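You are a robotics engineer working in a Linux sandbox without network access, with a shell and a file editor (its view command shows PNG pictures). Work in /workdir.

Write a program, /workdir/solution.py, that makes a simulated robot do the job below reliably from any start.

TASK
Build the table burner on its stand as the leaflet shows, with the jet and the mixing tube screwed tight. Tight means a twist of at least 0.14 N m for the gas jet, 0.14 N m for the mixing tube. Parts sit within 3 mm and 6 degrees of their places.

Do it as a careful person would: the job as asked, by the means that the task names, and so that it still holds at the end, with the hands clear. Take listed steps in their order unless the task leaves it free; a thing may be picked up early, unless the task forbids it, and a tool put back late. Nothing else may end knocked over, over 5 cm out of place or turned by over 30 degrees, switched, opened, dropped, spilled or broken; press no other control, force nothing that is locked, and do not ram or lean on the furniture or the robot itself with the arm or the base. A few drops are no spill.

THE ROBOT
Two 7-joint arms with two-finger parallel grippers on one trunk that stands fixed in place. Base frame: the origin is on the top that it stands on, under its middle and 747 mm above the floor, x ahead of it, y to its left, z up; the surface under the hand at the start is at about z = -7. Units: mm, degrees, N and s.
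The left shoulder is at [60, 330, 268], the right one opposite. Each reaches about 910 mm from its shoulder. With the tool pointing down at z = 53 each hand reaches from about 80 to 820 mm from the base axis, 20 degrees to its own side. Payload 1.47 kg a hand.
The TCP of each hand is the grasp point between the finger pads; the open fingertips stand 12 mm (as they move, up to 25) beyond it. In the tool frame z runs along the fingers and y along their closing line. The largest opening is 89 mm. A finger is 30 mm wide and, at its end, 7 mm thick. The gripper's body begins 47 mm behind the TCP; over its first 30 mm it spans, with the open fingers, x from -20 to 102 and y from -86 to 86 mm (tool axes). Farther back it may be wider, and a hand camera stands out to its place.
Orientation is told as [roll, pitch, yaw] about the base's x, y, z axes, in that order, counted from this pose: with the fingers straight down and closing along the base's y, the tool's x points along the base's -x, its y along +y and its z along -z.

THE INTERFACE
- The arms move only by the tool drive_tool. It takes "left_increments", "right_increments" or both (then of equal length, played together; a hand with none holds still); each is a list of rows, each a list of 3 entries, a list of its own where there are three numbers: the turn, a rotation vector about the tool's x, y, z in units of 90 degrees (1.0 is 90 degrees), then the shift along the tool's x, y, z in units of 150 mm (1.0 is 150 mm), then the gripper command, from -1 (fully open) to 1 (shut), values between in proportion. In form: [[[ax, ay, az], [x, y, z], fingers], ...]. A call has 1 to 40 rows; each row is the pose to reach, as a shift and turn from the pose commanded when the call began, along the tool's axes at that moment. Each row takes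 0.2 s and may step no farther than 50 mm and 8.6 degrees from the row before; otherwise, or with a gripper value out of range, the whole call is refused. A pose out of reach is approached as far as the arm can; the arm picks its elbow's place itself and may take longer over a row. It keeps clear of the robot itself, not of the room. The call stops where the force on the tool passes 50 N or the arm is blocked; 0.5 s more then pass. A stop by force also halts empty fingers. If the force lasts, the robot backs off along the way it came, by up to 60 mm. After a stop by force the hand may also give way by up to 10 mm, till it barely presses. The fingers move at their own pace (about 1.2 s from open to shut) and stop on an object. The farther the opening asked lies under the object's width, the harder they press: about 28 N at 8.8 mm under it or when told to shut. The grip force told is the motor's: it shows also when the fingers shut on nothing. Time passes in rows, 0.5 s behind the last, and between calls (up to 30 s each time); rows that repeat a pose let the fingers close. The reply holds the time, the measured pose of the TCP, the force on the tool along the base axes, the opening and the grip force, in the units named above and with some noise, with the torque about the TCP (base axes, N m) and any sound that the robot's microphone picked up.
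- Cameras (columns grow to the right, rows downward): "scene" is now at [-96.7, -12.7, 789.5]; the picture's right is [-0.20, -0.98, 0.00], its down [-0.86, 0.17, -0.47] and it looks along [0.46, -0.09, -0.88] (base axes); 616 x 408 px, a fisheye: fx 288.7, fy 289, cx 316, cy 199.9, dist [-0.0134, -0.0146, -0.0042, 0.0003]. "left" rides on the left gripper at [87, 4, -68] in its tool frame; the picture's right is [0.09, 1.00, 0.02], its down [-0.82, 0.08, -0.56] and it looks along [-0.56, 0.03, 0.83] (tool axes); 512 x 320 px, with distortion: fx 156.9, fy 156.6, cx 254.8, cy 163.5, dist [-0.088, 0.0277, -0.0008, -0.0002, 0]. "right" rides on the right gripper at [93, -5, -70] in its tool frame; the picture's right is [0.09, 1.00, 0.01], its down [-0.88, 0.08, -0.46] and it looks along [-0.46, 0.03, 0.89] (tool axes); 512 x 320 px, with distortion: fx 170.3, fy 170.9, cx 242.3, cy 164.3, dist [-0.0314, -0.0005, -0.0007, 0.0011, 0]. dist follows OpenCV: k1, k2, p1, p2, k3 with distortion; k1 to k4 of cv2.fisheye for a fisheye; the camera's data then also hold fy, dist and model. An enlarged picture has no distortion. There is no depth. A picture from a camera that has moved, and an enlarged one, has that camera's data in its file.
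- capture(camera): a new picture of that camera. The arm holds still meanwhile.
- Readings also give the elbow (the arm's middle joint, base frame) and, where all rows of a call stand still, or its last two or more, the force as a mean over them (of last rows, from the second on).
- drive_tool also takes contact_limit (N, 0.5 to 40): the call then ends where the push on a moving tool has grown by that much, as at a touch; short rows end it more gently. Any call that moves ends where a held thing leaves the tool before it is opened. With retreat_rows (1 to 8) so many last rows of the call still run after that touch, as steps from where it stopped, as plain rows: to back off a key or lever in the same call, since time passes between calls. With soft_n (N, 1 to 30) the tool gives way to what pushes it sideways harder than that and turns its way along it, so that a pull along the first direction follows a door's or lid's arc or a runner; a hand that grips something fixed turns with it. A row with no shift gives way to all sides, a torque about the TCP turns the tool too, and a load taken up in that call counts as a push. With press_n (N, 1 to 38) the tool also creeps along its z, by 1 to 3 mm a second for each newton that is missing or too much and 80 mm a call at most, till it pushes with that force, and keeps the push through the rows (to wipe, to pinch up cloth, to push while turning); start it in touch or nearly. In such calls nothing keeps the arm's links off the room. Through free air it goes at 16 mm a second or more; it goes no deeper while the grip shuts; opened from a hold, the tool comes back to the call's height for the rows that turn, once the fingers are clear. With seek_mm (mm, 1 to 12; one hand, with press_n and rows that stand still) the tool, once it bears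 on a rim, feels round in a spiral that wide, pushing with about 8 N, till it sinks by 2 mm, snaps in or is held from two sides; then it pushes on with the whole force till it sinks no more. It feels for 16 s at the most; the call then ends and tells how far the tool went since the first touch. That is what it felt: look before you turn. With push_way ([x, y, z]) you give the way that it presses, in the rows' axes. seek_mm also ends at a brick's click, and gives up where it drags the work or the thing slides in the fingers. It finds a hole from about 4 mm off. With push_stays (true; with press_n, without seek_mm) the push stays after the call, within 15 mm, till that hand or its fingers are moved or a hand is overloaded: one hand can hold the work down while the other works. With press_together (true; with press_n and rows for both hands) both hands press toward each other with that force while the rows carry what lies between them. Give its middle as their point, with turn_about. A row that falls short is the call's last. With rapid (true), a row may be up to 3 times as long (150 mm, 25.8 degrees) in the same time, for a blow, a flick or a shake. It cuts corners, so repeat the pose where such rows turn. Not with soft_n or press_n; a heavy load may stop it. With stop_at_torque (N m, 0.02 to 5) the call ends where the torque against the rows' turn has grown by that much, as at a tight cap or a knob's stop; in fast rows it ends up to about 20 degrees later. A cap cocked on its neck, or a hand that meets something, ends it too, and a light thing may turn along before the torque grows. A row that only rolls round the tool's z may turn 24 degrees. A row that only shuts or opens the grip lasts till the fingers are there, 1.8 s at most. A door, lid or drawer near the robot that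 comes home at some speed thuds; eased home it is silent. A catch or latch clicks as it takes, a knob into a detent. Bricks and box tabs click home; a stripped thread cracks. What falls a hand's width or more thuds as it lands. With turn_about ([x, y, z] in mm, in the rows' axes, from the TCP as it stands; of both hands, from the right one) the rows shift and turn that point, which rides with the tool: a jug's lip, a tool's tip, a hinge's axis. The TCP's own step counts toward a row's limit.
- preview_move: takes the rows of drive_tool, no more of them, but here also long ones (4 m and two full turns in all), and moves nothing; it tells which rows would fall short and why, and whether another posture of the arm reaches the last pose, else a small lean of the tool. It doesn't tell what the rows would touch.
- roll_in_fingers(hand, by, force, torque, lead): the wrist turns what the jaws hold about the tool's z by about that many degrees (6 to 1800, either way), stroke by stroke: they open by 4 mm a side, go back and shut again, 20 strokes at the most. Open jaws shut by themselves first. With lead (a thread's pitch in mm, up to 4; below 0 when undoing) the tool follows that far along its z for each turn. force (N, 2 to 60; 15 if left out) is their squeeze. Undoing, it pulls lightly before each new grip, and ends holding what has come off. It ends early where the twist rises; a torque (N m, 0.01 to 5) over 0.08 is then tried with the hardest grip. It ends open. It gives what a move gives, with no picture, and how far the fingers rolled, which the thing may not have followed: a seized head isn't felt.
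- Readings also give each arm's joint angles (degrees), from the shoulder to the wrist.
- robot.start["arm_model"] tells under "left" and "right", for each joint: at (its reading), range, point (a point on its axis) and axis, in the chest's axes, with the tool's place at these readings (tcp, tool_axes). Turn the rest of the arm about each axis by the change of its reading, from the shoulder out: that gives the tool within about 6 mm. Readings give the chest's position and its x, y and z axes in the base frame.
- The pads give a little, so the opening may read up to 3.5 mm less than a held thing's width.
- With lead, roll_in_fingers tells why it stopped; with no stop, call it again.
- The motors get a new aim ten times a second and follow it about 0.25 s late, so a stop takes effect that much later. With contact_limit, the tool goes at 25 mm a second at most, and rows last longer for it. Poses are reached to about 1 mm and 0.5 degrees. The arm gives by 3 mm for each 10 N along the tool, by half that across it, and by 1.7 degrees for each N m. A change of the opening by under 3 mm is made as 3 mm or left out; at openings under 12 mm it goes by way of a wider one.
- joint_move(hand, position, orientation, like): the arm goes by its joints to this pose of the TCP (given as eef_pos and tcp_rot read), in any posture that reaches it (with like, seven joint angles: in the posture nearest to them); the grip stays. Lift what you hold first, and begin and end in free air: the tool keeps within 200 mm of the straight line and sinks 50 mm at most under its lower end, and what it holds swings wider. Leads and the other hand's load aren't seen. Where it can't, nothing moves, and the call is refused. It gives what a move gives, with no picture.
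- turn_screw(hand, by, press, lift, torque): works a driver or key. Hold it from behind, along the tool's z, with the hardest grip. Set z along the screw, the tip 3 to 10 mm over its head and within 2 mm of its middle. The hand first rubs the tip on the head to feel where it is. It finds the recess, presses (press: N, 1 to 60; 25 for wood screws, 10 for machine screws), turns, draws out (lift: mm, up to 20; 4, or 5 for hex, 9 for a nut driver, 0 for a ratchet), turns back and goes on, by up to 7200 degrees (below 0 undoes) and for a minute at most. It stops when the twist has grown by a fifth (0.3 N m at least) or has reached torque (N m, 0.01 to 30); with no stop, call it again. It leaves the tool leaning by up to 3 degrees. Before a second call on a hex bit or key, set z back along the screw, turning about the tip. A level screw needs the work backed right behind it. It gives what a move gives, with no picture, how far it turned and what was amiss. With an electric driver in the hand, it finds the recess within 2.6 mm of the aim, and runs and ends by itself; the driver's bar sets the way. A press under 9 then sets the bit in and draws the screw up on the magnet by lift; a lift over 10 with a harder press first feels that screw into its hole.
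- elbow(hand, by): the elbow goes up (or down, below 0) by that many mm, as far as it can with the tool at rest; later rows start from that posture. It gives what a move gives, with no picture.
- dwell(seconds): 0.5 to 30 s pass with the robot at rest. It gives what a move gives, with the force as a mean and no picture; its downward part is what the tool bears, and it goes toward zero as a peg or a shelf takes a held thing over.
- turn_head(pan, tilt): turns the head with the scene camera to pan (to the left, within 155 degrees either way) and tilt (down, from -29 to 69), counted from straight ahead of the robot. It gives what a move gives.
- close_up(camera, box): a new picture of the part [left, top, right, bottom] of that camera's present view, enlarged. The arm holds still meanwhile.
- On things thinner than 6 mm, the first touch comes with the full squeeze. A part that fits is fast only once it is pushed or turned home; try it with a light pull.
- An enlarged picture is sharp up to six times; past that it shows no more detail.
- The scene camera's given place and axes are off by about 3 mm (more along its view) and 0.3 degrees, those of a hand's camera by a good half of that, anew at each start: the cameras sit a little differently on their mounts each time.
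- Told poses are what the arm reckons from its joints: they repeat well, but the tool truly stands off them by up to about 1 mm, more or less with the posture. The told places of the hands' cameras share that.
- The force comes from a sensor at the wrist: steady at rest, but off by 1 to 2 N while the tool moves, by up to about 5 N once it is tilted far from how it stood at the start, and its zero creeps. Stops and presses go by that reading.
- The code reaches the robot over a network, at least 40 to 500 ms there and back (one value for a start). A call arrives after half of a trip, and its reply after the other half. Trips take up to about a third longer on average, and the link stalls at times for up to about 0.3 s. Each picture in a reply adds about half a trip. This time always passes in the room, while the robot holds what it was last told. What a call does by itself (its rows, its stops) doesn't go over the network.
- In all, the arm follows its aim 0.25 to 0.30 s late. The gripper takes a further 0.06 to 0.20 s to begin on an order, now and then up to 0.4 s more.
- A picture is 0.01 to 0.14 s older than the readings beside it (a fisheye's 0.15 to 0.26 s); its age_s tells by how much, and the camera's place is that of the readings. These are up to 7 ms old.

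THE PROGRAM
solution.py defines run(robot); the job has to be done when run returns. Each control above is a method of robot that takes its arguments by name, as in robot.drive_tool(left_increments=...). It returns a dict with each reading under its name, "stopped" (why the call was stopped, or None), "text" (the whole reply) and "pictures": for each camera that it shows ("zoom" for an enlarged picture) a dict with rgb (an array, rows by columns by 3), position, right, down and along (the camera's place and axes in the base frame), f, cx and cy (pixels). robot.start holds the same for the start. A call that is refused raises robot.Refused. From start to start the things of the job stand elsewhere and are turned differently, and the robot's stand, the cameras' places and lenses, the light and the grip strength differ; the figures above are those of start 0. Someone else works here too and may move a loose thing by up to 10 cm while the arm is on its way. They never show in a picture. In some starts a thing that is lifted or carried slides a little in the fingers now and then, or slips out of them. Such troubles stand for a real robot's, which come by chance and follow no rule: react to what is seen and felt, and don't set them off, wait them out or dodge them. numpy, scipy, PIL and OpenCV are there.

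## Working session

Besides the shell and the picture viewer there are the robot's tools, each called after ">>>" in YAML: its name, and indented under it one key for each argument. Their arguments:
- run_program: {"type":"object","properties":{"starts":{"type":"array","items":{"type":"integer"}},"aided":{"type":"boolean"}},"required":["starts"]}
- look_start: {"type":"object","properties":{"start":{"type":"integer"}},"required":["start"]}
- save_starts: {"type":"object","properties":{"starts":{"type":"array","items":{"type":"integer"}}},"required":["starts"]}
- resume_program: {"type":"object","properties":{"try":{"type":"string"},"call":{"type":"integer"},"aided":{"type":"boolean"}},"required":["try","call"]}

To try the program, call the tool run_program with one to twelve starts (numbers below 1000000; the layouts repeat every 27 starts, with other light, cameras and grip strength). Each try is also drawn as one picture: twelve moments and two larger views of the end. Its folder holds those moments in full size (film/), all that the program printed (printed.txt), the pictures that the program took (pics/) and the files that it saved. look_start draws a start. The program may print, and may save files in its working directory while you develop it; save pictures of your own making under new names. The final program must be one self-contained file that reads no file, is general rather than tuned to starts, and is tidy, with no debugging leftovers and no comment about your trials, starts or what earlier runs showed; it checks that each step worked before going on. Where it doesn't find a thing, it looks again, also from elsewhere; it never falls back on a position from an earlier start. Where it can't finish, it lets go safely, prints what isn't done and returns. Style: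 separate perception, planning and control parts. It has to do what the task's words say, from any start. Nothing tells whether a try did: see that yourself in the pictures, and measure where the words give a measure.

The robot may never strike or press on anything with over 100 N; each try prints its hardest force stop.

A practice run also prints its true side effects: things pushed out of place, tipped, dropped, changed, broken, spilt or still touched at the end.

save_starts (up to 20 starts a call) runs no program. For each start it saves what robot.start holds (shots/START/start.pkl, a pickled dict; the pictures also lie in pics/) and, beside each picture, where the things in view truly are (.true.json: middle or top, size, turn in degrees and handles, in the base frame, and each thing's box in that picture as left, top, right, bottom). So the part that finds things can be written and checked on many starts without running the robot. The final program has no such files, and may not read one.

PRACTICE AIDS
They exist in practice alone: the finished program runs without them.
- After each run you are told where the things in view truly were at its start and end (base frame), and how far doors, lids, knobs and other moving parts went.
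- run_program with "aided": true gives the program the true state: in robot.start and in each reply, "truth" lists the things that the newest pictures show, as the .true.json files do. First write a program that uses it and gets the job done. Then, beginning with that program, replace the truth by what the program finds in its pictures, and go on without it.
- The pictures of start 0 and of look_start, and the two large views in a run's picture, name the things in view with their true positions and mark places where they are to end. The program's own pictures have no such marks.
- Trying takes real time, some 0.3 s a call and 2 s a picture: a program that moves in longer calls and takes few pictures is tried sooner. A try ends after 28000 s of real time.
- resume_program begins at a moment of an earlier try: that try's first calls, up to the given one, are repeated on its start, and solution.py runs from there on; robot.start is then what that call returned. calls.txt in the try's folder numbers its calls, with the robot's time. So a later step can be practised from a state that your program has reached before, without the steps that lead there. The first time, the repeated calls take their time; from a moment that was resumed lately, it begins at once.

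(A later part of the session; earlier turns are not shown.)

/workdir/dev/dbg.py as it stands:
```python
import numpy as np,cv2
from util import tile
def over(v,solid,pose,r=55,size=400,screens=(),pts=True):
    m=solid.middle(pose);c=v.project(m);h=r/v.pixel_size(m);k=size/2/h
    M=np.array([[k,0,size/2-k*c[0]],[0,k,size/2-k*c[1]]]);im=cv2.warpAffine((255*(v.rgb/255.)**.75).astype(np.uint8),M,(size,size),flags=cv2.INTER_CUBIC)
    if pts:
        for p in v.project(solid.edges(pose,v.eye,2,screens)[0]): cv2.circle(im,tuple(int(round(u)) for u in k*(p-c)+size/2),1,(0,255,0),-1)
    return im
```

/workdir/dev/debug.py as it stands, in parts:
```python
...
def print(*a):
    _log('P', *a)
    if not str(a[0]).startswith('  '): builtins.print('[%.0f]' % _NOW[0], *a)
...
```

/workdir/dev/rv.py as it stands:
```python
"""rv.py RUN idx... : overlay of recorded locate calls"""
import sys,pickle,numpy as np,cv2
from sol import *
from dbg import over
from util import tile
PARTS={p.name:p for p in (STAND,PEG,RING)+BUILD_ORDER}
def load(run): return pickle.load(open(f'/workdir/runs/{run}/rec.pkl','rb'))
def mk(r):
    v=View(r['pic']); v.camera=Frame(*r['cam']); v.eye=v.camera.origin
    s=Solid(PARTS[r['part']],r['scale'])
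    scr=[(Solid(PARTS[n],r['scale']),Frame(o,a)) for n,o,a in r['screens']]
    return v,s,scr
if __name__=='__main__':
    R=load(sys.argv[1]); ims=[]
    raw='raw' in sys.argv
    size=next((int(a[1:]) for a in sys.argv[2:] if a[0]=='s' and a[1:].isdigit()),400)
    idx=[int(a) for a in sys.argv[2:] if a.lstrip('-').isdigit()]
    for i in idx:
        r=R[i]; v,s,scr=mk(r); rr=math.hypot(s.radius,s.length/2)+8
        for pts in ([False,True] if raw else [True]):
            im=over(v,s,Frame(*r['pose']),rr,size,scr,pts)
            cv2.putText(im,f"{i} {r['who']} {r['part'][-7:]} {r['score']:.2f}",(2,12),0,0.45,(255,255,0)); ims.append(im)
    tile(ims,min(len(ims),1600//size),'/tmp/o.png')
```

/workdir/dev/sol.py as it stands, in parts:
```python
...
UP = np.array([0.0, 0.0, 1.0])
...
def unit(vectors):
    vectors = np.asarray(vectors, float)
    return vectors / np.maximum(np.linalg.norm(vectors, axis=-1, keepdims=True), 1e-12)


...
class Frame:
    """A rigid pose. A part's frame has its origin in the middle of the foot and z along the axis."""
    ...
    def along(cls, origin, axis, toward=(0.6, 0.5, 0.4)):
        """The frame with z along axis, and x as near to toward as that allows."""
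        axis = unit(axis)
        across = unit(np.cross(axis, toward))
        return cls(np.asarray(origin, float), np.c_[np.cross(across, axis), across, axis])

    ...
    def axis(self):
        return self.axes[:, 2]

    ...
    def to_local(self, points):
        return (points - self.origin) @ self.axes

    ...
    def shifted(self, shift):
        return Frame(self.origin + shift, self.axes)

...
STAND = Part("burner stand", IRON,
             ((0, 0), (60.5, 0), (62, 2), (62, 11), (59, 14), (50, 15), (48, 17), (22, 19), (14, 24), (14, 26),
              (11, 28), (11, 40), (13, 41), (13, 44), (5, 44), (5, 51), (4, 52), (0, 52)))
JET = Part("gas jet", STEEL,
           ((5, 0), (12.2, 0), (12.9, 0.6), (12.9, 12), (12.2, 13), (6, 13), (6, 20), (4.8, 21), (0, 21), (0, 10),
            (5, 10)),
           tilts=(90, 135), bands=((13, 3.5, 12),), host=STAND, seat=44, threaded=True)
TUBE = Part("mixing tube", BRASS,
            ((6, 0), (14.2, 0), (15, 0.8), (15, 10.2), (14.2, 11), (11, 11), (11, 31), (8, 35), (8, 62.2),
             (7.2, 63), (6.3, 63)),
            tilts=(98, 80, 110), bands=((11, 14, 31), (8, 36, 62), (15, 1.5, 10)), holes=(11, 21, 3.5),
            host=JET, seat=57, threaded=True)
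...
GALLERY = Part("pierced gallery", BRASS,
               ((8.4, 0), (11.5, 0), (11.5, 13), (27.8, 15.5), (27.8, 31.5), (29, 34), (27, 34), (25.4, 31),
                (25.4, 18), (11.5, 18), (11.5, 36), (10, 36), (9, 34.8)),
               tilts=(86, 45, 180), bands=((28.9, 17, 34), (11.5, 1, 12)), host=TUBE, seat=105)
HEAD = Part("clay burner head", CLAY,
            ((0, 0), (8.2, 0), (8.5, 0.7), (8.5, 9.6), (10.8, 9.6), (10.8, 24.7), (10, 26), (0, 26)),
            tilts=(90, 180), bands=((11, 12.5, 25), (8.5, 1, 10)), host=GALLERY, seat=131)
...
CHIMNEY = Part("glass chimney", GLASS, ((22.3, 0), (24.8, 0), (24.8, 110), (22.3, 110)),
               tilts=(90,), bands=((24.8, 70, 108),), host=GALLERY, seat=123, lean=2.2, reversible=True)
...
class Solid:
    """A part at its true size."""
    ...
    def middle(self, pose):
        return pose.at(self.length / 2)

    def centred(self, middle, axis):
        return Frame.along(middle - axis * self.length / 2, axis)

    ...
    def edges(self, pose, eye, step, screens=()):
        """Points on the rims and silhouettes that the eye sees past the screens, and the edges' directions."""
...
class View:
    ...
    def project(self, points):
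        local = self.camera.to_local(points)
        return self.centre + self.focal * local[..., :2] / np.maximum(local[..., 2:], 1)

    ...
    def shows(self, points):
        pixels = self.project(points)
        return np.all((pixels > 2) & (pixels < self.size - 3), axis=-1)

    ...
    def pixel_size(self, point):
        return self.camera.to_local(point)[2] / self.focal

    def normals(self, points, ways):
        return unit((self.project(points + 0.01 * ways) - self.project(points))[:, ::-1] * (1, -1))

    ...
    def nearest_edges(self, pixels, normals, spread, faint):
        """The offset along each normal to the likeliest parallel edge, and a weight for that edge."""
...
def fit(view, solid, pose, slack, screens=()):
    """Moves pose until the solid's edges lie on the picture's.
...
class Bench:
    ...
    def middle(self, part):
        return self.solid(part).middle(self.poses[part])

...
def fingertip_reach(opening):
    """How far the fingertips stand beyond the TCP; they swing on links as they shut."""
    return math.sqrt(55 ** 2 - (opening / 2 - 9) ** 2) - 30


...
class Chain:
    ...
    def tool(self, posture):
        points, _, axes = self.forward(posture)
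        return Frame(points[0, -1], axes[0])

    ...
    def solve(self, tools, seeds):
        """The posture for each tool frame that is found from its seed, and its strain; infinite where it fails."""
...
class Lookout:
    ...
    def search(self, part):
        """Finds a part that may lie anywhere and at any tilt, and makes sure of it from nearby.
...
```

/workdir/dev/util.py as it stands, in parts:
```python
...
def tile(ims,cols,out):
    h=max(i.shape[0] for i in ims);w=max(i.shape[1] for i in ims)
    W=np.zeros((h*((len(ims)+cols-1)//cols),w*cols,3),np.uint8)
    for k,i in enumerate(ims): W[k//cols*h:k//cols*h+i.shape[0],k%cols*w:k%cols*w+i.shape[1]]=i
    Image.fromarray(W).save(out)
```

```bash
cd /workdir/dev; export OMP_NUM_THREADS=1 OPENBLAS_NUM_THREADS=1; cat > st3.py <<'E'
# collects views with truth; prints the bias (toward camera, sideways, up) of each kind of look
import glob,re,collections,pickle
from rv import *
np.set_printoptions(precision=2,suppress=True,linewidth=200)
S=collections.defaultdict(list);D=collections.defaultdict(list)
for f in sorted(glob.glob('../runs/0[12]*/log.txt')):
    run=f.split('/')[2]
    if int(run[:3])<20: continue
    try: R=load(run)
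    except Exception: continue
    T={};nm=0
    for l in open(f):
        m=re.search(r' T (.*) \[(.*?)\] tilt (\S+)',l)
        if m: T[m[1]]=(np.array(eval(m[2])),float(m[3]))
        m=re.search(r'LOC(\d+) ',l)
        if m:
            r=R[int(m[1])];who=r['who']
            if who=='inspect_seat': nm=0
            if who=='inspect_mouth': who+=str(min(nm,1));nm+=1
            if r['part'] in T and r['score']>.5 and T[r['part']][1]%180<3:
                so=Solid(PARTS[r['part']],r['scale']);c=so.middle(Frame(*r['pose']));t=T[r['part']][0]
                if who=='<genexpr>' and R[int(m[1])-1]['who']==who: continue
                e=Frame.along(t,UP,r['cam'][0]-t).to_local(c)
                if np.linalg.norm(e)<6: S[r['part'],who].append(e);D[r['part']].append(dict(r,true=t,who=who,run=run))
for k in sorted(S): a=np.array(S[k]);print(k,len(a),a.mean(0),a.std(0))
for p in D: pickle.dump(D[p][::max(1,len(D[p])//200)],open(f'/tmp/v_{p.split()[-1]}.pkl','wb'))
E
python3 st3.py
```

```text
('air shutter', '<genexpr>') 89 [-0.36 -0.22 -0.2 ] [0.46 0.42 0.62]
('air shutter', 'inspect') 11 [-0.26 -0.35 -0.29] [0.72 0.53 1.19]
('air shutter', 'inspect_seat') 51 [ 0.24 -0.21  0.33] [0.55 0.44 0.76]
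('burner stand', '_calibrate_hands') 34 [ 0.28  0.   -0.88] [1.09 1.37 1.11]
('burner stand', 'inspect_mouth0') 4 [ 0.09 -0.25  0.01] [0.29 0.29 0.34]
('burner stand', 'inspect_mouth1') 4 [ 0.11 -0.13  0.1 ] [0.29 0.27 0.47]
('burner stand', 'review_burner') 10 [ 0.18  0.32 -0.5 ] [0.69 0.69 0.5 ]
('clay burner head', '<genexpr>') 95 [-0.09 -0.09 -0.06] [0.5  0.5  0.73]
('clay burner head', 'inspect') 38 [ 1.55 -0.07  2.06] [0.77 0.5  1.13]
('clay burner head', 'inspect_mouth0') 45 [ 0.73 -0.23  0.92] [0.54 0.47 0.57]
('clay burner head', 'inspect_mouth1') 63 [ 0.81 -0.21  0.96] [0.53 0.45 0.67]
('clay burner head', 'inspect_seat') 56 [ 1.75 -0.09  2.89] [0.53 0.44 0.67]
('gas jet', '<genexpr>') 92 [-0.13 -0.13 -0.14] [0.46 0.38 0.6 ]
('gas jet', 'inspect') 26 [ 0.21 -0.38  0.69] [0.6  0.45 0.46]
('gas jet', 'inspect_mouth0') 44 [ 0.01 -0.2   0.08] [0.43 0.4  0.6 ]
('gas jet', 'inspect_mouth1') 44 [-0.01 -0.18 -0.09] [0.45 0.4  0.65]
('gas jet', 'inspect_seat') 143 [ 0.48 -0.2   0.61] [0.49 0.41 0.65]
('glass chimney', '<genexpr>') 90 [-0.82 -0.11 -1.13] [0.87 0.47 0.71]
('glass chimney', 'inspect') 16 [-0.14 -0.29 -0.98] [0.4  0.33 0.7 ]
('glass chimney', 'inspect_seat') 41 [-0.32 -0.09 -1.04] [0.8  0.45 0.91]
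('mixing tube', '<genexpr>') 127 [-0.45 -0.08 -0.5 ] [0.58 0.42 0.78]
('mixing tube', 'inspect') 102 [-0.17 -0.17 -0.37] [0.57 0.44 0.81]
('mixing tube', 'inspect_mouth0') 88 [-0.14 -0.17 -0.39] [0.53 0.46 0.71]
('mixing tube', 'inspect_mouth1') 88 [-0.08 -0.17 -0.27] [0.53 0.45 0.66]
('mixing tube', 'inspect_seat') 135 [-0.14 -0.09 -0.38] [0.48 0.41 0.7 ]
('pierced gallery', '<genexpr>') 90 [ 0.13 -0.02 -0.02] [0.52 0.46 0.56]
('pierced gallery', 'inspect') 24 [ 0.19 -0.03  0.24] [0.52 0.5  0.44]
('pierced gallery', 'inspect_mouth0') 86 [ 0.29 -0.1   0.18] [0.49 0.63 0.48]
('pierced gallery', 'inspect_mouth1') 86 [ 0.31 -0.1   0.16] [0.4  0.53 0.46]
('pierced gallery', 'inspect_seat') 53 [ 0.06 -0.11  0.04] [0.51 0.43 0.42]
('tall mantle', '<genexpr>') 103 [-0.21 -0.16 -0.25] [0.53 0.45 0.59]
('tall mantle', 'inspect') 18 [ 0.48 -0.27  1.23] [0.56 0.5  0.72]
('tall mantle', 'inspect_seat') 54 [ 0.43 -0.1   0.99] [0.46 0.45 0.61]
```

```bash
cd /workdir/dev; export OMP_NUM_THREADS=1 OPENBLAS_NUM_THREADS=1; cat > refit2.py <<'E'
from rv import *
np.set_printoptions(precision=2,suppress=True,linewidth=200)
key=sys.argv[1];D=pickle.load(open(f'/tmp/v_{key}.pkl','rb'))
rng=np.random.default_rng(0);by=collections.defaultdict(list)
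for k in rng.permutation(len(D)): by[D[k]['who']].append(D[k])
D=[r for v in by.values() for r in v[:54//len(by)]];V=[mk(r) for r in D];part=PARTS[D[0]['part']]
M={'head':(lambda a,b,c,R,h,t,R2:((0,0),(a,0),(b,0.7),(b,c),(R,c),(R2,h),(t,26),(0,26)),[8.2,8.5,9.6,11,24.7,10,11]),
   'mantle':(lambda R,h,R2,h2,n,r1,h1,r3,r4,h4,r5:((11.7,0),(R,0),(R,h),(R2,h2),(n,h2),(r1,h1),(r3,35.5),(r4,h4),(r5,51.7),(0,52),(0,47),(11.7,13)),[15,13.4,14.2,14,12.5,13.6,20.2,11.1,8.5,46,2.1]),
   'chimney':(lambda a,b,c,d:((a,0),(b,0),(c,110),(d,110)),[22.3,24.8,24.8,22.3])}
f,p=M[key];p=np.array(p,float)
def ev(outline,free=False):
    sc=[];B=collections.defaultdict(list)
    for r,(v,_,scr) in zip(D,V):
        so=Solid(replace(part,outline=outline),r['scale']);pose=Frame(*r['pose']);c=so.middle(pose)
        c2=c+(c-v.eye)*(r['true'][2]-c[2])/(c[2]-v.eye[2])
        s=fit(v,so,pose.shifted(c2-c),(3,3,2) if free else (3,0.01,2),scr);sc.append(s.score)
        B[r['who']].append(np.r_[Frame.along(r['true'],UP,v.eye-c).to_local(so.middle(s.pose)),s.score])
    if free: print({k:np.mean(b,0) for k,b in B.items()},flush=True)
    return np.mean(sc)
ev(part.outline,True);best=ev(f(*p));print(ev(part.outline),best)
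for step in (0.3,0.15,0.15,0.08):
    for k in range(len(p)):
        for sg in (1,-1):
            moved=False
            while 1:
                q=p.copy();q[k]+=sg*step;s=ev(f(*q))
                if s>best+2e-4: best,p,moved=s,q,True
                else: break
            if moved: break
    print(p,best,flush=True)
ev(f(*p),True)
E
(timeout 560 python3 refit2.py head > /tmp/a.txt 2>&1 & timeout 560 python3 refit2.py mantle > /tmp/b.txt 2>&1; wait); cat /tmp/a.txt /tmp/b.txt
```

```text
{'inspect_seat': array([ 1.99, -0.09,  3.5 ,  0.8 ]), 'inspect_mouth1': array([ 1.41, -0.32,  2.56,  0.74]), '<genexpr>': array([-0.03,  0.07,  0.38,  0.75]), 'inspect': array([ 1.51, -0.29,  2.25,  0.8 ]), 'inspect_mouth0': array([ 1.88, -0.35,  2.65,  0.81])}
0.7332164419245345 0.7611625312822112
[ 8.5  8.8  9.6 11.  25.  10.  11. ] 0.7680526385529143
[ 8.5  8.8  9.6 11.  25.  10.  11. ] 0.7680526385529143
[ 8.5  8.8  9.6 11.  25.  10.  11. ] 0.7680526385529143
[ 8.5  8.8  9.6 11.  25.  10.  11. ] 0.7680526385529143
{'inspect_seat': array([ 0.46, -0.1 ,  1.11,  0.82]), 'inspect_mouth1': array([ 0.04, -0.32,  0.77,  0.74]), '<genexpr>': array([-0.87,  0.07, -0.56,  0.75]), 'inspect': array([-0.4 , -0.29, -0.45,  0.8 ]), 'inspect_mouth0': array([ 0.62, -0.32,  0.37,  0.81])}
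{'<genexpr>': array([-0.15, -0.21, -0.18,  0.66]), 'inspect': array([ 0.47, -0.28,  1.2 ,  0.83]), 'inspect_seat': array([ 0.43, -0.09,  1.16,  0.77])}
0.7385780222851182 0.7385780222851182
[15.  13.1 14.2 13.7 12.5 13.6 19.6 11.1  8.5 46.   1.8] 0.7482923056382972
[15.  13.1 14.2 13.7 12.5 13.6 19.6 11.1  8.5 46.   1.8] 0.7482923056382972
[15.  13.1 14.2 13.7 12.5 13.6 19.6 11.1  8.5 46.   1.8] 0.7482923056382972
[15.   13.1  14.28 13.7  12.5  13.6  19.6  11.1   8.5  46.    1.8 ] 0.7486483576605676
{'<genexpr>': array([-0.41, -0.21, -0.23,  0.67]), 'inspect': array([ 0.34, -0.28,  1.11,  0.83]), 'inspect_seat': array([ 0.32, -0.09,  1.12,  0.78])}
```

```bash
cd /workdir/dev; export OMP_NUM_THREADS=1 OPENBLAS_NUM_THREADS=1; cat > ov2.py <<'E'
from rv import *
D=[r for r in pickle.load(open('/tmp/v_head.pkl','rb')) if r['who']=='<genexpr>'][::9][:6]
part=replace(HEAD,outline=((0,0),(8.5,0),(8.8,0.7),(8.8,9.6),(11,9.6),(11,25),(10,26),(0,26)))
ims=[]
for r in D:
    v,_,scr=mk(r);so=Solid(part,r['scale']);s=fit(v,so,Frame(*r['pose']),(3,3,3))
    v.rgb=np.uint8(255*(v.rgb/255.)**.6)
    im=over(v,so,s.pose,19,520,scr,True);e=Frame.along(r['true'],UP,v.eye-r['true']).to_local(so.middle(s.pose))
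    cv2.putText(im,f"{s.score:.2f} {np.round(e,1)}",(2,12),0,0.45,(255,255,0));ims.append(im)
tile(ims,3,'/tmp/o.png')
E
python3 ov2.py
```

```text
(no output)
```

View /tmp/o.png

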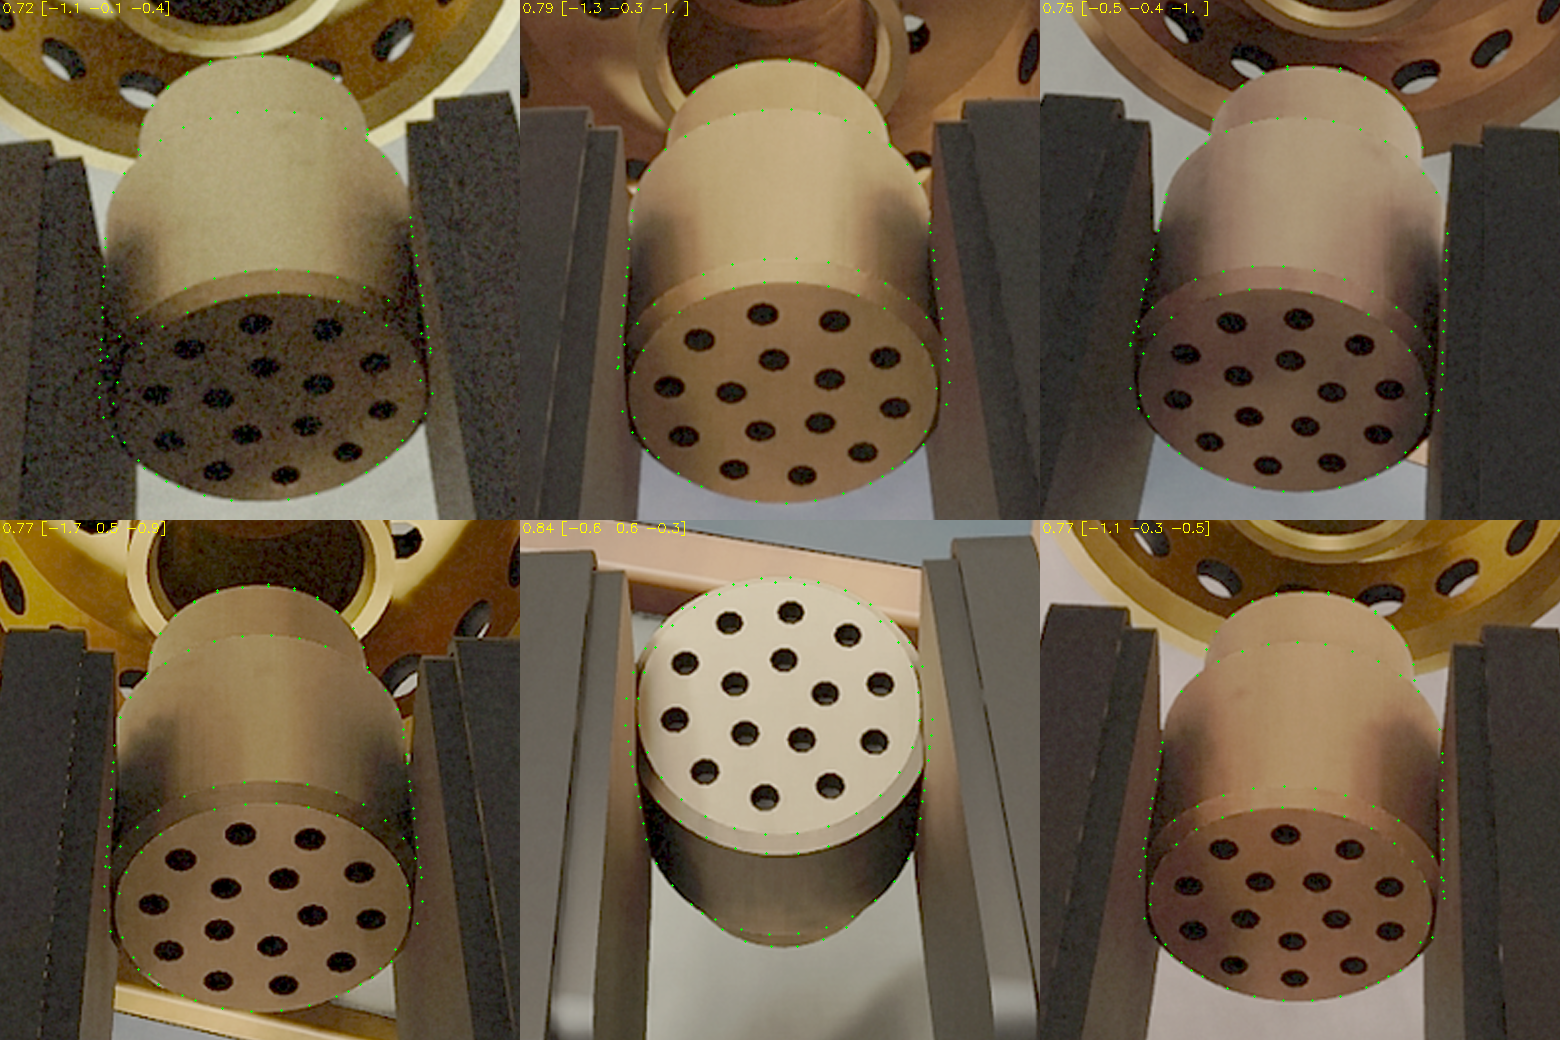

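```bash
cd /workdir/dev; export OMP_NUM_THREADS=1 OPENBLAS_NUM_THREADS=1; cat > t14.py <<'E'
from rv import *
np.set_printoptions(precision=2,suppress=True,linewidth=200)
class Pads:
    opaque=True
    def __init__(s,o,m): s.o,s.m=o,m
    def hides(s,tool,p,eye):
        x,y,z=tool.to_local(p).T
        return (abs(x)<15)&(abs(y)>s.o/2-s.m)&(z<fingertip_reach(s.o))
NEW={'head':((0,0),(8.5,0),(8.8,0.7),(8.8,9.6),(11,9.6),(11,25),(10,26),(0,26))}
for key in sys.argv[1:]:
    D=[r for r in pickle.load(open(f'/tmp/v_{key}.pkl','rb')) if r['who']=='<genexpr>']
    part=PARTS[D[0]['part']];part=replace(part,outline=NEW.get(key,part.outline));E=collections.defaultdict(list)
    for r in D:
        v,_,_=mk(r);so=Solid(part,r['scale']);o,a,w=min(r['tools'].values(),key=lambda t:np.linalg.norm(t[0]-r['true']))
        for m in (-9,0.7,1.2,2):
            s=fit(v,so,Frame(*r['pose']),(3,3,3),[(Pads(w,m),Frame(o,a))])
            F=Frame.along(r['true'],UP,v.eye-r['true']);ax=s.pose.axis@F.axes
            E[m].append(np.r_[F.to_local(so.middle(s.pose)),57.3*ax[0]*np.sign(ax[2]),s.score])
    for m in E: print(key,m,len(D),np.mean(E[m],0),np.std(E[m],0),'%.2f'%np.min(E[m],0)[-1])
E
(python3 t14.py head mantle jet tube > /tmp/a.txt 2>&1 & python3 t14.py shutter gallery chimney > /tmp/b.txt 2>&1; wait); cat /tmp/a.txt /tmp/b.txt; timeout 400 python3 refit2.py chimney
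```

```text
head -9 95 [-1.01 -0.09 -0.84  0.4   0.7 ] [0.53 0.51 0.68 0.26 0.05] 0.59
head 0.7 95 [-0.81 -0.08 -0.62  0.5   0.73] [0.5  0.5  0.64 0.23 0.05] 0.62
head 1.2 95 [-0.82 -0.08 -0.64  0.49  0.73] [0.51 0.5  0.65 0.23 0.05] 0.63
head 2 95 [-0.84 -0.08 -0.66  0.48  0.74] [0.5  0.5  0.64 0.23 0.04] 0.60
mantle -9 103 [-0.21 -0.16 -0.25  0.14  0.66] [0.53 0.45 0.58 0.48 0.04] 0.56
mantle 0.7 103 [-0.2  -0.16 -0.24  0.16  0.68] [0.55 0.45 0.59 0.51 0.05] 0.57
mantle 1.2 103 [-0.2  -0.16 -0.24  0.16  0.69] [0.55 0.46 0.59 0.51 0.04] 0.57
mantle 2 103 [-0.19 -0.16 -0.23  0.19  0.7 ] [0.54 0.46 0.59 0.51 0.04] 0.58
jet -9 92 [-0.13 -0.13 -0.14 -0.11  0.79] [0.46 0.38 0.61 0.28 0.04] 0.71
jet 0.7 92 [-0.04 -0.14 -0.05 -0.1   0.81] [0.45 0.38 0.59 0.28 0.04] 0.71
jet 1.2 92 [-0.04 -0.14 -0.05 -0.09  0.81] [0.45 0.38 0.6  0.27 0.04] 0.73
jet 2 92 [-0.07 -0.14 -0.08 -0.1   0.82] [0.45 0.38 0.6  0.27 0.04] 0.72
tube -9 52 [-0.48 -0.1  -0.56 -0.21  0.61] [0.58 0.42 0.77 0.65 0.04] 0.50
tube 0.7 52 [-0.43 -0.11 -0.51 -0.17  0.6 ] [0.61 0.42 0.79 0.66 0.04] 0.49
tube 1.2 52 [-0.42 -0.11 -0.51 -0.17  0.6 ] [0.6  0.42 0.77 0.65 0.04] 0.49
tube 2 52 [-0.42 -0.1  -0.51 -0.16  0.6 ] [0.61 0.42 0.79 0.66 0.05] 0.50
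shutter -9 89 [-0.36 -0.21 -0.19  0.23  0.71] [0.46 0.42 0.62 0.32 0.05] 0.59
shutter 0.7 89 [-0.28 -0.22 -0.12  0.2   0.75] [0.46 0.42 0.62 0.33 0.05] 0.64
shutter 1.2 89 [-0.28 -0.22 -0.12  0.2   0.76] [0.47 0.41 0.62 0.33 0.05] 0.64
shutter 2 89 [-0.28 -0.22 -0.12  0.2   0.77] [0.47 0.42 0.62 0.33 0.05] 0.64
gallery -9 90 [ 0.14 -0.02 -0.02 -0.13  0.74] [0.52 0.46 0.56 0.28 0.04] 0.64
gallery 0.7 90 [ 0.15 -0.02 -0.01 -0.13  0.75] [0.52 0.46 0.56 0.28 0.04] 0.64
gallery 1.2 90 [ 0.15 -0.02 -0.02 -0.13  0.75] [0.52 0.46 0.56 0.28 0.04] 0.64
gallery 2 90 [ 0.15 -0.02 -0.01 -0.13  0.76] [0.52 0.46 0.56 0.28 0.04] 0.66
chimney -9 90 [-0.74 -0.11 -1.13 -0.11  0.66] [0.79 0.47 0.71 0.4  0.07] 0.51
chimney 0.7 90 [-0.68 -0.12 -1.09 -0.1   0.66] [0.8  0.47 0.74 0.38 0.08] 0.50
chimney 1.2 90 [-0.64 -0.11 -1.05 -0.07  0.66] [0.83 0.47 0.75 0.39 0.08] 0.47
chimney 2 90 [-0.73 -0.11 -1.13 -0.09  0.66] [0.95 0.5  0.96 0.46 0.09] 0.48
{'<genexpr>': array([-0.62, -0.18, -0.91,  0.65]), 'inspect_seat': array([-0.43, -0.21, -1.04,  0.73]), 'inspect': array([-0.16, -0.29, -1.01,  0.7 ])}
0.6467873490429525 0.6467873490429525
[22.6 24.5 24.5 22.3] 0.6673430893570788
[22.3  24.5  24.65 22.3 ] 0.6723072180269127
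[22.3  24.5  24.65 22.3 ] 0.6723072180269127
[22.3  24.5  24.57 22.22] 0.6757959588054067
{'<genexpr>': array([-0.11, -0.19, -0.5 ,  0.65]), 'inspect_seat': array([ 0.5 , -0.21, -0.11,  0.72]), 'inspect': array([ 0.6 , -0.31,  0.08,  0.71])}
```

```bash
cd /workdir/dev; export OMP_NUM_THREADS=1 OPENBLAS_NUM_THREADS=1; cat > refit3.py <<'E'
# joint least squares of the outline's corners and all poses
from rv import *
np.set_printoptions(precision=2,suppress=True,linewidth=200)
key=sys.argv[1];D=pickle.load(open(f'/tmp/v_{key}.pkl','rb'))
rng=np.random.default_rng(0);by=collections.defaultdict(list)
for k in rng.permutation(len(D)): by[D[k]['who']].append(D[k])
D=[r for v in by.values() for r in v[:120//len(by)]];V=[mk(r) for r in D];part=PARTS[D[0]['part']]
out=np.array(part.outline,float)
if key=='head': out=np.array(((0,0),(8.5,0),(8.8,0.7),(8.8,9.6),(11,9.6),(11,25),(10,26),(0,26)),float)
if len(sys.argv)>2: out=np.array(eval(sys.argv[2]),float)
def report(out):
    B=collections.defaultdict(list)
    for r,(v,_,scr) in zip(D,V):
        so=Solid(replace(part,outline=out),r['scale']);s=fit(v,so,Frame(*r['pose']),r['slack'],scr)
        B[r['who']].append(np.r_[Frame.along(r['true'],UP,v.eye-r['true']).to_local(so.middle(s.pose)),s.score])
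    print({k:np.mean(b,0) for k,b in B.items()},flush=True)
report(out)
n=len(out)
for it in range(0 if len(sys.argv)>2 else 8):
    H=np.eye(2*n)*300;g=np.zeros(2*n)
    for r,(v,_,scr) in zip(D,V):
        so=Solid(replace(part,outline=out),r['scale']);pose=fit(v,so,Frame(*r['pose']),(3,3,2),scr).pose;mid=so.middle(pose)
        p,w=so.edges(pose,v.eye,1.0,scr);k=v.shows(p)
        if r['who']=='<genexpr>':
            o,a,wd=min(r['tools'].values(),key=lambda t:np.linalg.norm(t[0]-r['true']));L=Frame(o,a).to_local(p);k&=~((abs(L[:,1])>wd/2-1)&(L[:,2]<fingertip_reach(wd)))
        p,w=p[k],w[k];nr=v.normals(p,w);off,wt=v.nearest_edges(v.project(p),nr,max(.3/v.pixel_size(mid),.6),so.faint_edge)
        loc=v.camera.to_local(p);ac=np.c_[nr,-np.sum(nr*loc[:,:2],1)/loc[:,2]]@v.camera.axes.T;ms=off*loc[:,2]/v.focal
        wt=wt/.3/np.sqrt(1+(ms/.15)**2)
        L=pose.to_local(p);rh=np.c_[np.hypot(*L[:,:2].T),L[:,2]];rad=unit(L*(1,1,0))@pose.axes.T
        sh=np.clip(np.sum((rh[:,None]-so.corners)*so.sides,2)/np.sum(so.sides**2,1),0,1);j=np.linalg.norm(so.corners+sh[...,None]*so.sides-rh[:,None],axis=2).argmin(1);i=np.arange(len(p))
        W=np.zeros((len(p),n));W[i,j]=1-sh[i,j];W[i,(j+1)%n]+=sh[i,j]
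        B=np.dstack([W*np.sum(ac*rad,1)[:,None],W*(ac@pose.axis)[:,None]]).reshape(len(p),-1)*wt[:,None]*r['scale']
        A=np.c_[ac,np.cross(p-mid,ac)]*wt[:,None];y=ms*wt
        A=np.r_[A,np.eye(6)*[2,2,2,30,30,30]];B=np.r_[B,np.zeros((6,2*n))];y=np.r_[y,2*(r['true']-mid),0,0,0]
        P=np.eye(len(y))-A@np.linalg.pinv(A);H+=B.T@P@B;g+=B.T@P@y
    out=out+np.linalg.solve(H,g).reshape(n,2)*(out[:,:1]>0)
print(out.T);report(out)
E
(python3 refit3.py head > /tmp/a.txt 2>&1 & python3 refit3.py chimney > /tmp/b.txt 2>&1; wait; python3 refit3.py mantle >> /tmp/a.txt 2>&1 & python3 refit3.py tube >> /tmp/b.txt 2>&1; wait); cat /tmp/a.txt /tmp/b.txt
```

```text
{'inspect_seat': array([ 0.53, -0.13,  1.13,  0.82]), 'inspect_mouth1': array([ 0.56, -0.23,  0.97,  0.75]), '<genexpr>': array([-1.03, -0.02, -0.64,  0.72]), 'inspect': array([-0.35, -0.14, -0.59,  0.79]), 'inspect_mouth0': array([ 0.59, -0.27,  0.67,  0.81])}
[[ 0.    8.64  8.64  8.57 11.05 11.05 10.11  0.  ]
 [ 0.    0.72  0.72  9.71  9.66 24.75 25.97 26.  ]]
{'inspect_seat': array([ 0.38, -0.14,  0.95,  0.83]), 'inspect_mouth1': array([ 0.43, -0.23,  0.94,  0.75]), '<genexpr>': array([-0.9 , -0.03, -0.65,  0.72]), 'inspect': array([-0.02, -0.14, -0.15,  0.83]), 'inspect_mouth0': array([ 0.47, -0.28,  0.62,  0.81])}
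{'<genexpr>': array([-0.16, -0.2 , -0.35,  0.66]), 'inspect': array([ 0.49, -0.27,  1.25,  0.83]), 'inspect_seat': array([ 0.52, -0.11,  1.06,  0.77])}
[[11.7  14.96 15.09 14.3  12.54 13.68 11.29  8.51  2.47  0.    0.   11.7 ]
 [ 0.    0.44 13.51 13.97 14.08 19.68 34.56 46.1  51.47 52.   47.   13.  ]]
{'<genexpr>': array([-0.37, -0.2 , -0.65,  0.63]), 'inspect': array([ 0.13, -0.27,  0.46,  0.8 ]), 'inspect_seat': array([ 0.16, -0.11,  0.32,  0.75])}
{'<genexpr>': array([-0.7 , -0.12, -1.09,  0.65]), 'inspect_seat': array([-0.35, -0.12, -1.08,  0.72]), 'inspect': array([-0.17, -0.29, -1.04,  0.7 ])}
[[ 22.49  24.69  24.57  22.15]
 [ -0.25  -0.34 109.49 109.44]]
{'<genexpr>': array([-0.26, -0.11, -0.46,  0.66]), 'inspect_seat': array([ 0.34, -0.12,  0.11,  0.71]), 'inspect': array([ 0.39, -0.29,  0.18,  0.71])}
{'inspect_seat': array([-0.19, -0.  , -0.26,  0.81]), 'inspect_mouth1': array([ 0.12, -0.14, -0.19,  0.81]), 'inspect': array([-0.11, -0.19, -0.28,  0.78]), '<genexpr>': array([-0.53, -0.1 , -0.64,  0.61]), 'inspect_mouth0': array([-0.3 , -0.32, -0.55,  0.77])}
[[ 6.   14.16 14.93 15.07 14.25 10.89 11.    7.92  7.97  6.99  6.38]
 [-0.    0.07  0.65 10.23 11.14 10.85 30.98 34.96 61.98 62.97 63.12]]
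{'inspect_seat': array([-0.14,  0.  , -0.1 ,  0.82]), 'inspect_mouth1': array([ 0.12, -0.14, -0.14,  0.82]), 'inspect': array([-0.09, -0.18, -0.22,  0.79]), '<genexpr>': array([-0.2 , -0.1 , -0.28,  0.62]), 'inspect_mouth0': array([-0.29, -0.32, -0.45,  0.79])}
```

```bash
cd /workdir/dev; export OMP_NUM_THREADS=1 OPENBLAS_NUM_THREADS=1; cat > st4.py <<'E'
# landing error (toward camera, sideways) of each fitting, for variants of the models
import glob,re,collections,pickle
from rv import *
np.set_printoptions(precision=2,suppress=True,linewidth=200)
OUT={HEAD:((0,0),(8.2,0),(8.6,0.7),(8.6,9.7),(11,9.7),(11,24.8),(10.1,26),(0,26)),CHIMNEY:((22.3,0),(24.6,0),(24.6,109.8),(22.2,109.8)),
 TUBE:((6, 0), (14.2, 0), (15, 0.7), (15, 10.2), (14.2, 11), (11, 11), (11, 31), (8, 35), (8, 62),(7, 63), (6.3, 63))}
SEAT={STAND:0,JET:44.3,TUBE:57.4,GALLERY:104.4,HEAD:130.4}
def new(r): p=PARTS[r['part']];return Solid(replace(p,outline=OUT.get(p,p.outline)),r['scale'])
S=collections.defaultdict(list)
for f in sorted(glob.glob('../runs/0[12]*/log.txt'))[int(sys.argv[1])::2]:
    run=f.split('/')[2]
    if int(run[:3])<20: continue
    try: R=load(run)
    except Exception: continue
    T={}
    for l in open(f):
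        m=re.search(r' T (.*) \[(.*?)\] tilt (\S+)',l)
        if m: T[m[1]]=(np.array(eval(m[2])),float(m[3]))
        m=re.search(r'LOC(\d+) inspect_mouth',l)
        if not m: continue
        k=int(m[1]);r=R[k];h=max(itertools.takewhile(lambda x:x['who']=='<genexpr>',R[k-1::-1]),key=lambda x:x['score'])
        if r['part'] not in T or h['part'] not in T: continue
        t,th=T[r['part']][0],T[h['part']][0];v,so,scr=mk(r);vh,sh,_=mk(h);F=Frame.along(t,UP,v.eye-t);p=PARTS[r['part']]
        def err(a,b): return (((a-b)-(t-th))@F.axes)
        S[h['part'],'old'].append(err(so.middle(Frame(*r['pose'])),sh.middle(Frame(*h['pose']))))
        hm=sh.middle(fit(vh,new(h),Frame(*h['pose']),(3,3,3)).pose)
        c=so.middle(Frame(*r['pose']));z=so.middle(Frame(*r['guess']))[2]+(SEAT[p]-p.seat)*r['scale'];c=c+(c-v.eye)*(z-c[2])/(c[2]-v.eye[2])
        for zs in (1,0.3,0.1,0.02):
            S[h['part'],str(zs)].append(err(so.middle(fit(v,new(r),so.centred(c,UP),(3,zs,.5),scr).pose),hm))
pickle.dump(dict(S),open(f'/tmp/s{sys.argv[1]}.pkl','wb'))
E
(python3 st4.py 0 & python3 st4.py 1; wait); python3 - <<'E'
import pickle,numpy as np
np.set_printoptions(precision=2,suppress=True)
A,B=[pickle.load(open(f'/tmp/s{k}.pkl','rb')) for k in (0,1)]
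for k in sorted(A): a=np.array(A[k]+B[k]);a=a[np.linalg.norm(a,axis=1)<5];print(k,len(a),a.mean(0),a.std(0))
E
```

```text
('air shutter', '0.02') 88 [0.4  0.05 0.26] [0.59 0.65 0.63]
('air shutter', '0.1') 88 [0.4  0.05 0.27] [0.59 0.65 0.63]
('air shutter', '0.3') 88 [0.41 0.05 0.3 ] [0.58 0.65 0.64]
('air shutter', '1') 88 [0.42 0.05 0.33] [0.6  0.65 0.76]
('air shutter', 'old') 88 [0.33 0.05 0.09] [0.56 0.65 0.74]
('clay burner head', '0.02') 88 [0.99 0.01 0.81] [0.43 0.39 0.55]
('clay burner head', '0.1') 88 [1.   0.01 0.83] [0.42 0.39 0.54]
('clay burner head', '0.3') 88 [1.01 0.01 0.85] [0.41 0.39 0.55]
('clay burner head', '1') 88 [1.02 0.01 0.86] [0.41 0.39 0.56]
('clay burner head', 'old') 88 [0.38 0.01 0.22] [0.42 0.39 0.58]
('gas jet', '0.02') 8 [ 0.28  0.14 -0.13] [0.43 0.33 0.28]
('gas jet', '0.1') 8 [ 0.29  0.13 -0.08] [0.42 0.33 0.25]
('gas jet', '0.3') 8 [ 0.3   0.13 -0.06] [0.41 0.33 0.26]
('gas jet', '1') 8 [ 0.3   0.13 -0.05] [0.41 0.33 0.26]
('gas jet', 'old') 8 [ 0.31  0.14 -0.06] [0.38 0.33 0.23]
('glass chimney', '0.02') 91 [ 0.45 -0.07  0.55] [0.74 0.73 0.65]
('glass chimney', '0.1') 91 [ 0.46 -0.07  0.58] [0.73 0.73 0.64]
('glass chimney', '0.3') 91 [ 0.5  -0.07  0.68] [0.74 0.73 0.65]
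('glass chimney', '1') 91 [ 0.53 -0.06  0.75] [0.75 0.73 0.7 ]
('glass chimney', 'old') 91 [ 1.18 -0.06  1.4 ] [0.9  0.74 0.69]
('mixing tube', '0.02') 88 [ 0.34 -0.1   0.27] [0.44 0.42 0.53]
('mixing tube', '0.1') 88 [ 0.36 -0.1   0.3 ] [0.44 0.42 0.53]
('mixing tube', '0.3') 88 [ 0.46 -0.1   0.47] [0.44 0.42 0.54]
('mixing tube', '1') 88 [ 0.73 -0.1   0.97] [0.49 0.42 0.66]
('mixing tube', 'old') 88 [ 0.54 -0.1   0.55] [0.46 0.42 0.68]
('pierced gallery', '0.02') 88 [-0.19 -0.13 -0.05] [0.46 0.43 0.44]
('pierced gallery', '0.1') 88 [-0.19 -0.13 -0.05] [0.46 0.43 0.44]
('pierced gallery', '0.3') 88 [-0.19 -0.13 -0.05] [0.47 0.43 0.43]
('pierced gallery', '1') 88 [-0.2  -0.13 -0.07] [0.53 0.43 0.54]
('pierced gallery', 'old') 88 [-0.28 -0.13 -0.29] [0.47 0.43 0.62]
('tall mantle', '0.02') 108 [ 0.   -0.03  0.08] [0.62 0.45 0.53]
('tall mantle', '0.1') 108 [ 0.02 -0.03  0.1 ] [0.61 0.45 0.53]
('tall mantle', '0.3') 108 [ 0.14 -0.03  0.22] [0.57 0.45 0.51]
('tall mantle', '1') 108 [ 0.46 -0.03  0.63] [0.5  0.45 0.54]
('tall mantle', 'old') 108 [ 1.04 -0.03  1.24] [0.59 0.45 0.73]
```

```bash
cd /workdir/dev; export OMP_NUM_THREADS=1 OPENBLAS_NUM_THREADS=1; sed 's/\[2,2,2,30,30,30\]/[8,8,8,600,600,600]/; s/2\*(r\[.true.\]-mid),0,0,0/8*np.outer(sg,sg)@(r["true"]-mid),600*np.cross(pose.axis,UP)*np.sign(pose.axis[2])/; s/        A=np.r_\[A,np.eye(6)\*\[8,8,8,600,600,600\]\]/        sg=unit(v.eye-mid);Q=np.eye(6)*600;Q[:3,:3]=8*np.outer(sg,sg);A=np.r_[A,Q]/' refit3.py > refit4.py; python3 refit4.py head > /tmp/a.txt 2>&1 & for o in "((0,0),(8.2,0),(8.5,0.7),(8.5,9.7),(10.9,9.7),(10.9,24.8),(10,26),(0,26))" "((0,0),(8.2,0),(8.5,1),(8.5,10),(11,10),(11,25),(10,26),(0,26))" "((0,0),(7.5,0),(8.5,1),(8.5,10),(11,10),(11,24.8),(10.1,26),(0,26))"; do python3 refit3.py head "$o" | tail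 -3; done; wait; cat /tmp/a.txt
```

```text
[[ 0.   8.2  8.5  8.5 10.9 10.9 10.   0. ]
 [ 0.   0.   0.7  9.7  9.7 24.8 26.  26. ]]
{'inspect_seat': array([ 1.39, -0.14,  2.47,  0.83]), 'inspect_mouth1': array([ 0.8 , -0.23,  1.12,  0.75]), '<genexpr>': array([-0.27, -0.02,  0.04,  0.72]), 'inspect': array([ 0.97, -0.14,  1.32,  0.8 ]), 'inspect_mouth0': array([ 0.83, -0.27,  1.01,  0.81])}
[[ 0.   8.2  8.5  8.5 11.  11.  10.   0. ]
 [ 0.   0.   1.  10.  10.  25.  26.  26. ]]
{'inspect_seat': array([ 0.9 , -0.13,  1.53,  0.82]), 'inspect_mouth1': array([ 0.71, -0.23,  0.98,  0.76]), '<genexpr>': array([-0.5 , -0.03, -0.23,  0.7 ]), 'inspect': array([ 0.43, -0.14,  0.53,  0.77]), 'inspect_mouth0': array([ 0.72, -0.27,  0.73,  0.81])}
[[ 0.   7.5  8.5  8.5 11.  11.  10.1  0. ]
 [ 0.   0.   1.  10.  10.  24.8 26.  26. ]]
{'inspect_seat': array([ 1.01, -0.14,  1.73,  0.82]), 'inspect_mouth1': array([ 0.69, -0.23,  1.01,  0.75]), '<genexpr>': array([-0.23, -0.02, -0.15,  0.7 ]), 'inspect': array([ 0.75, -0.14,  1.04,  0.8 ]), 'inspect_mouth0': array([ 0.7 , -0.27,  0.77,  0.81])}
{'inspect_seat': array([ 0.53, -0.13,  1.13,  0.82]), 'inspect_mouth1': array([ 0.56, -0.23,  0.97,  0.75]), '<genexpr>': array([-1.03, -0.02, -0.64,  0.72]), 'inspect': array([-0.35, -0.14, -0.59,  0.79]), 'inspect_mouth0': array([ 0.59, -0.27,  0.67,  0.81])}
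[[ 0.    8.65  8.65  8.55 11.06 11.05 10.07  0.  ]
 [ 0.    0.75  0.74  9.76  9.64 24.77 25.91 26.  ]]
{'inspect_seat': array([ 0.36, -0.13,  0.96,  0.83]), 'inspect_mouth1': array([ 0.41, -0.23,  0.93,  0.75]), '<genexpr>': array([-0.76, -0.03, -0.47,  0.72]), 'inspect': array([-0.04, -0.14, -0.16,  0.83]), 'inspect_mouth0': array([ 0.46, -0.28,  0.62,  0.81])}
```

```bash
cd /workdir/dev; export OMP_NUM_THREADS=1 OPENBLAS_NUM_THREADS=1; python3 refit3.py head "((0,0),(8.6,0),(8.6,9),(11,9),(11,24),(10,25.2),(0,25.2))" | tail -1 & python3 refit3.py head "((0,0),(8.6,0),(8.6,9),(11,9),(11,24),(10,25),(0,25))" | tail -3; wait; python3 refit3.py mantle "((11.7, 0), (15, 0), (15, 13.1), (14.2, 13.6), (12.5, 13.6), (13.6, 19.3), (11.2, 34.5), (8.5, 45.7),(2.1, 51.2), (0, 51.5), (0, 47), (11.7, 13))" | tail -1 & python3 refit3.py chimney "((22.3,0),(24.6,0),(24.6,110),(22.3,110))" | tail -1; wait
```

```text
{'inspect_seat': array([ 0.83, -0.13,  1.98,  0.82]), 'inspect_mouth1': array([ 0.19, -0.23,  0.7 ,  0.75]), '<genexpr>': array([-0.49, -0.02,  0.16,  0.7 ]), 'inspect': array([ 0.35, -0.14,  0.4 ,  0.82]), 'inspect_mouth0': array([ 0.28, -0.27,  0.59,  0.81])}
[[ 0.   8.6  8.6 11.  11.  10.   0. ]
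 [ 0.   0.   9.   9.  24.  25.  25. ]]
{'inspect_seat': array([ 0.89, -0.13,  2.01,  0.82]), 'inspect_mouth1': array([ 0.17, -0.23,  0.63,  0.75]), '<genexpr>': array([-0.25, -0.02,  0.39,  0.7 ]), 'inspect': array([ 0.37, -0.14,  0.45,  0.81]), 'inspect_mouth0': array([ 0.26, -0.27,  0.52,  0.81])}
{'<genexpr>': array([-0.14, -0.2 , -0.25,  0.67]), 'inspect': array([ 0.5 , -0.27,  1.33,  0.83]), 'inspect_seat': array([ 0.53, -0.11,  1.14,  0.78])}
{'<genexpr>': array([-0.25, -0.13, -0.79,  0.65]), 'inspect_seat': array([ 0.37, -0.13, -0.37,  0.72]), 'inspect': array([ 0.33, -0.31, -0.32,  0.71])}
```

```bash
cd /workdir/dev; export OMP_NUM_THREADS=1 OPENBLAS_NUM_THREADS=1; python3 refit3.py head "((0,0),(8.6,0),(8.6,9),(11,9),(11,23.8),(10.1,25),(0,25))" | tail -1 & python3 refit3.py head "((0,0),(8.6,0),(8.6,9),(11.1,9),(11.1,23.8),(10.1,25),(0,25))" | tail -1; wait; grep -n "10 \* \|BOARD_HEIGHT" src/*.py | head -0
```

```text
{'inspect_seat': array([ 0.98, -0.13,  2.18,  0.82]), 'inspect_mouth1': array([ 0.14, -0.23,  0.65,  0.74]), '<genexpr>': array([-0.42, -0.03,  0.19,  0.7 ]), 'inspect': array([ 0.44, -0.14,  0.52,  0.82]), 'inspect_mouth0': array([ 0.22, -0.27,  0.52,  0.81])}
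{'inspect_seat': array([ 0.33, -0.13,  1.23,  0.82]), 'inspect_mouth1': array([-0.09, -0.23,  0.5 ,  0.74]), '<genexpr>': array([-0.58, -0.02,  0.02,  0.69]), 'inspect': array([-0.09, -0.14, -0.25,  0.81]), 'inspect_mouth0': array([-0.01, -0.28,  0.27,  0.81])}
```

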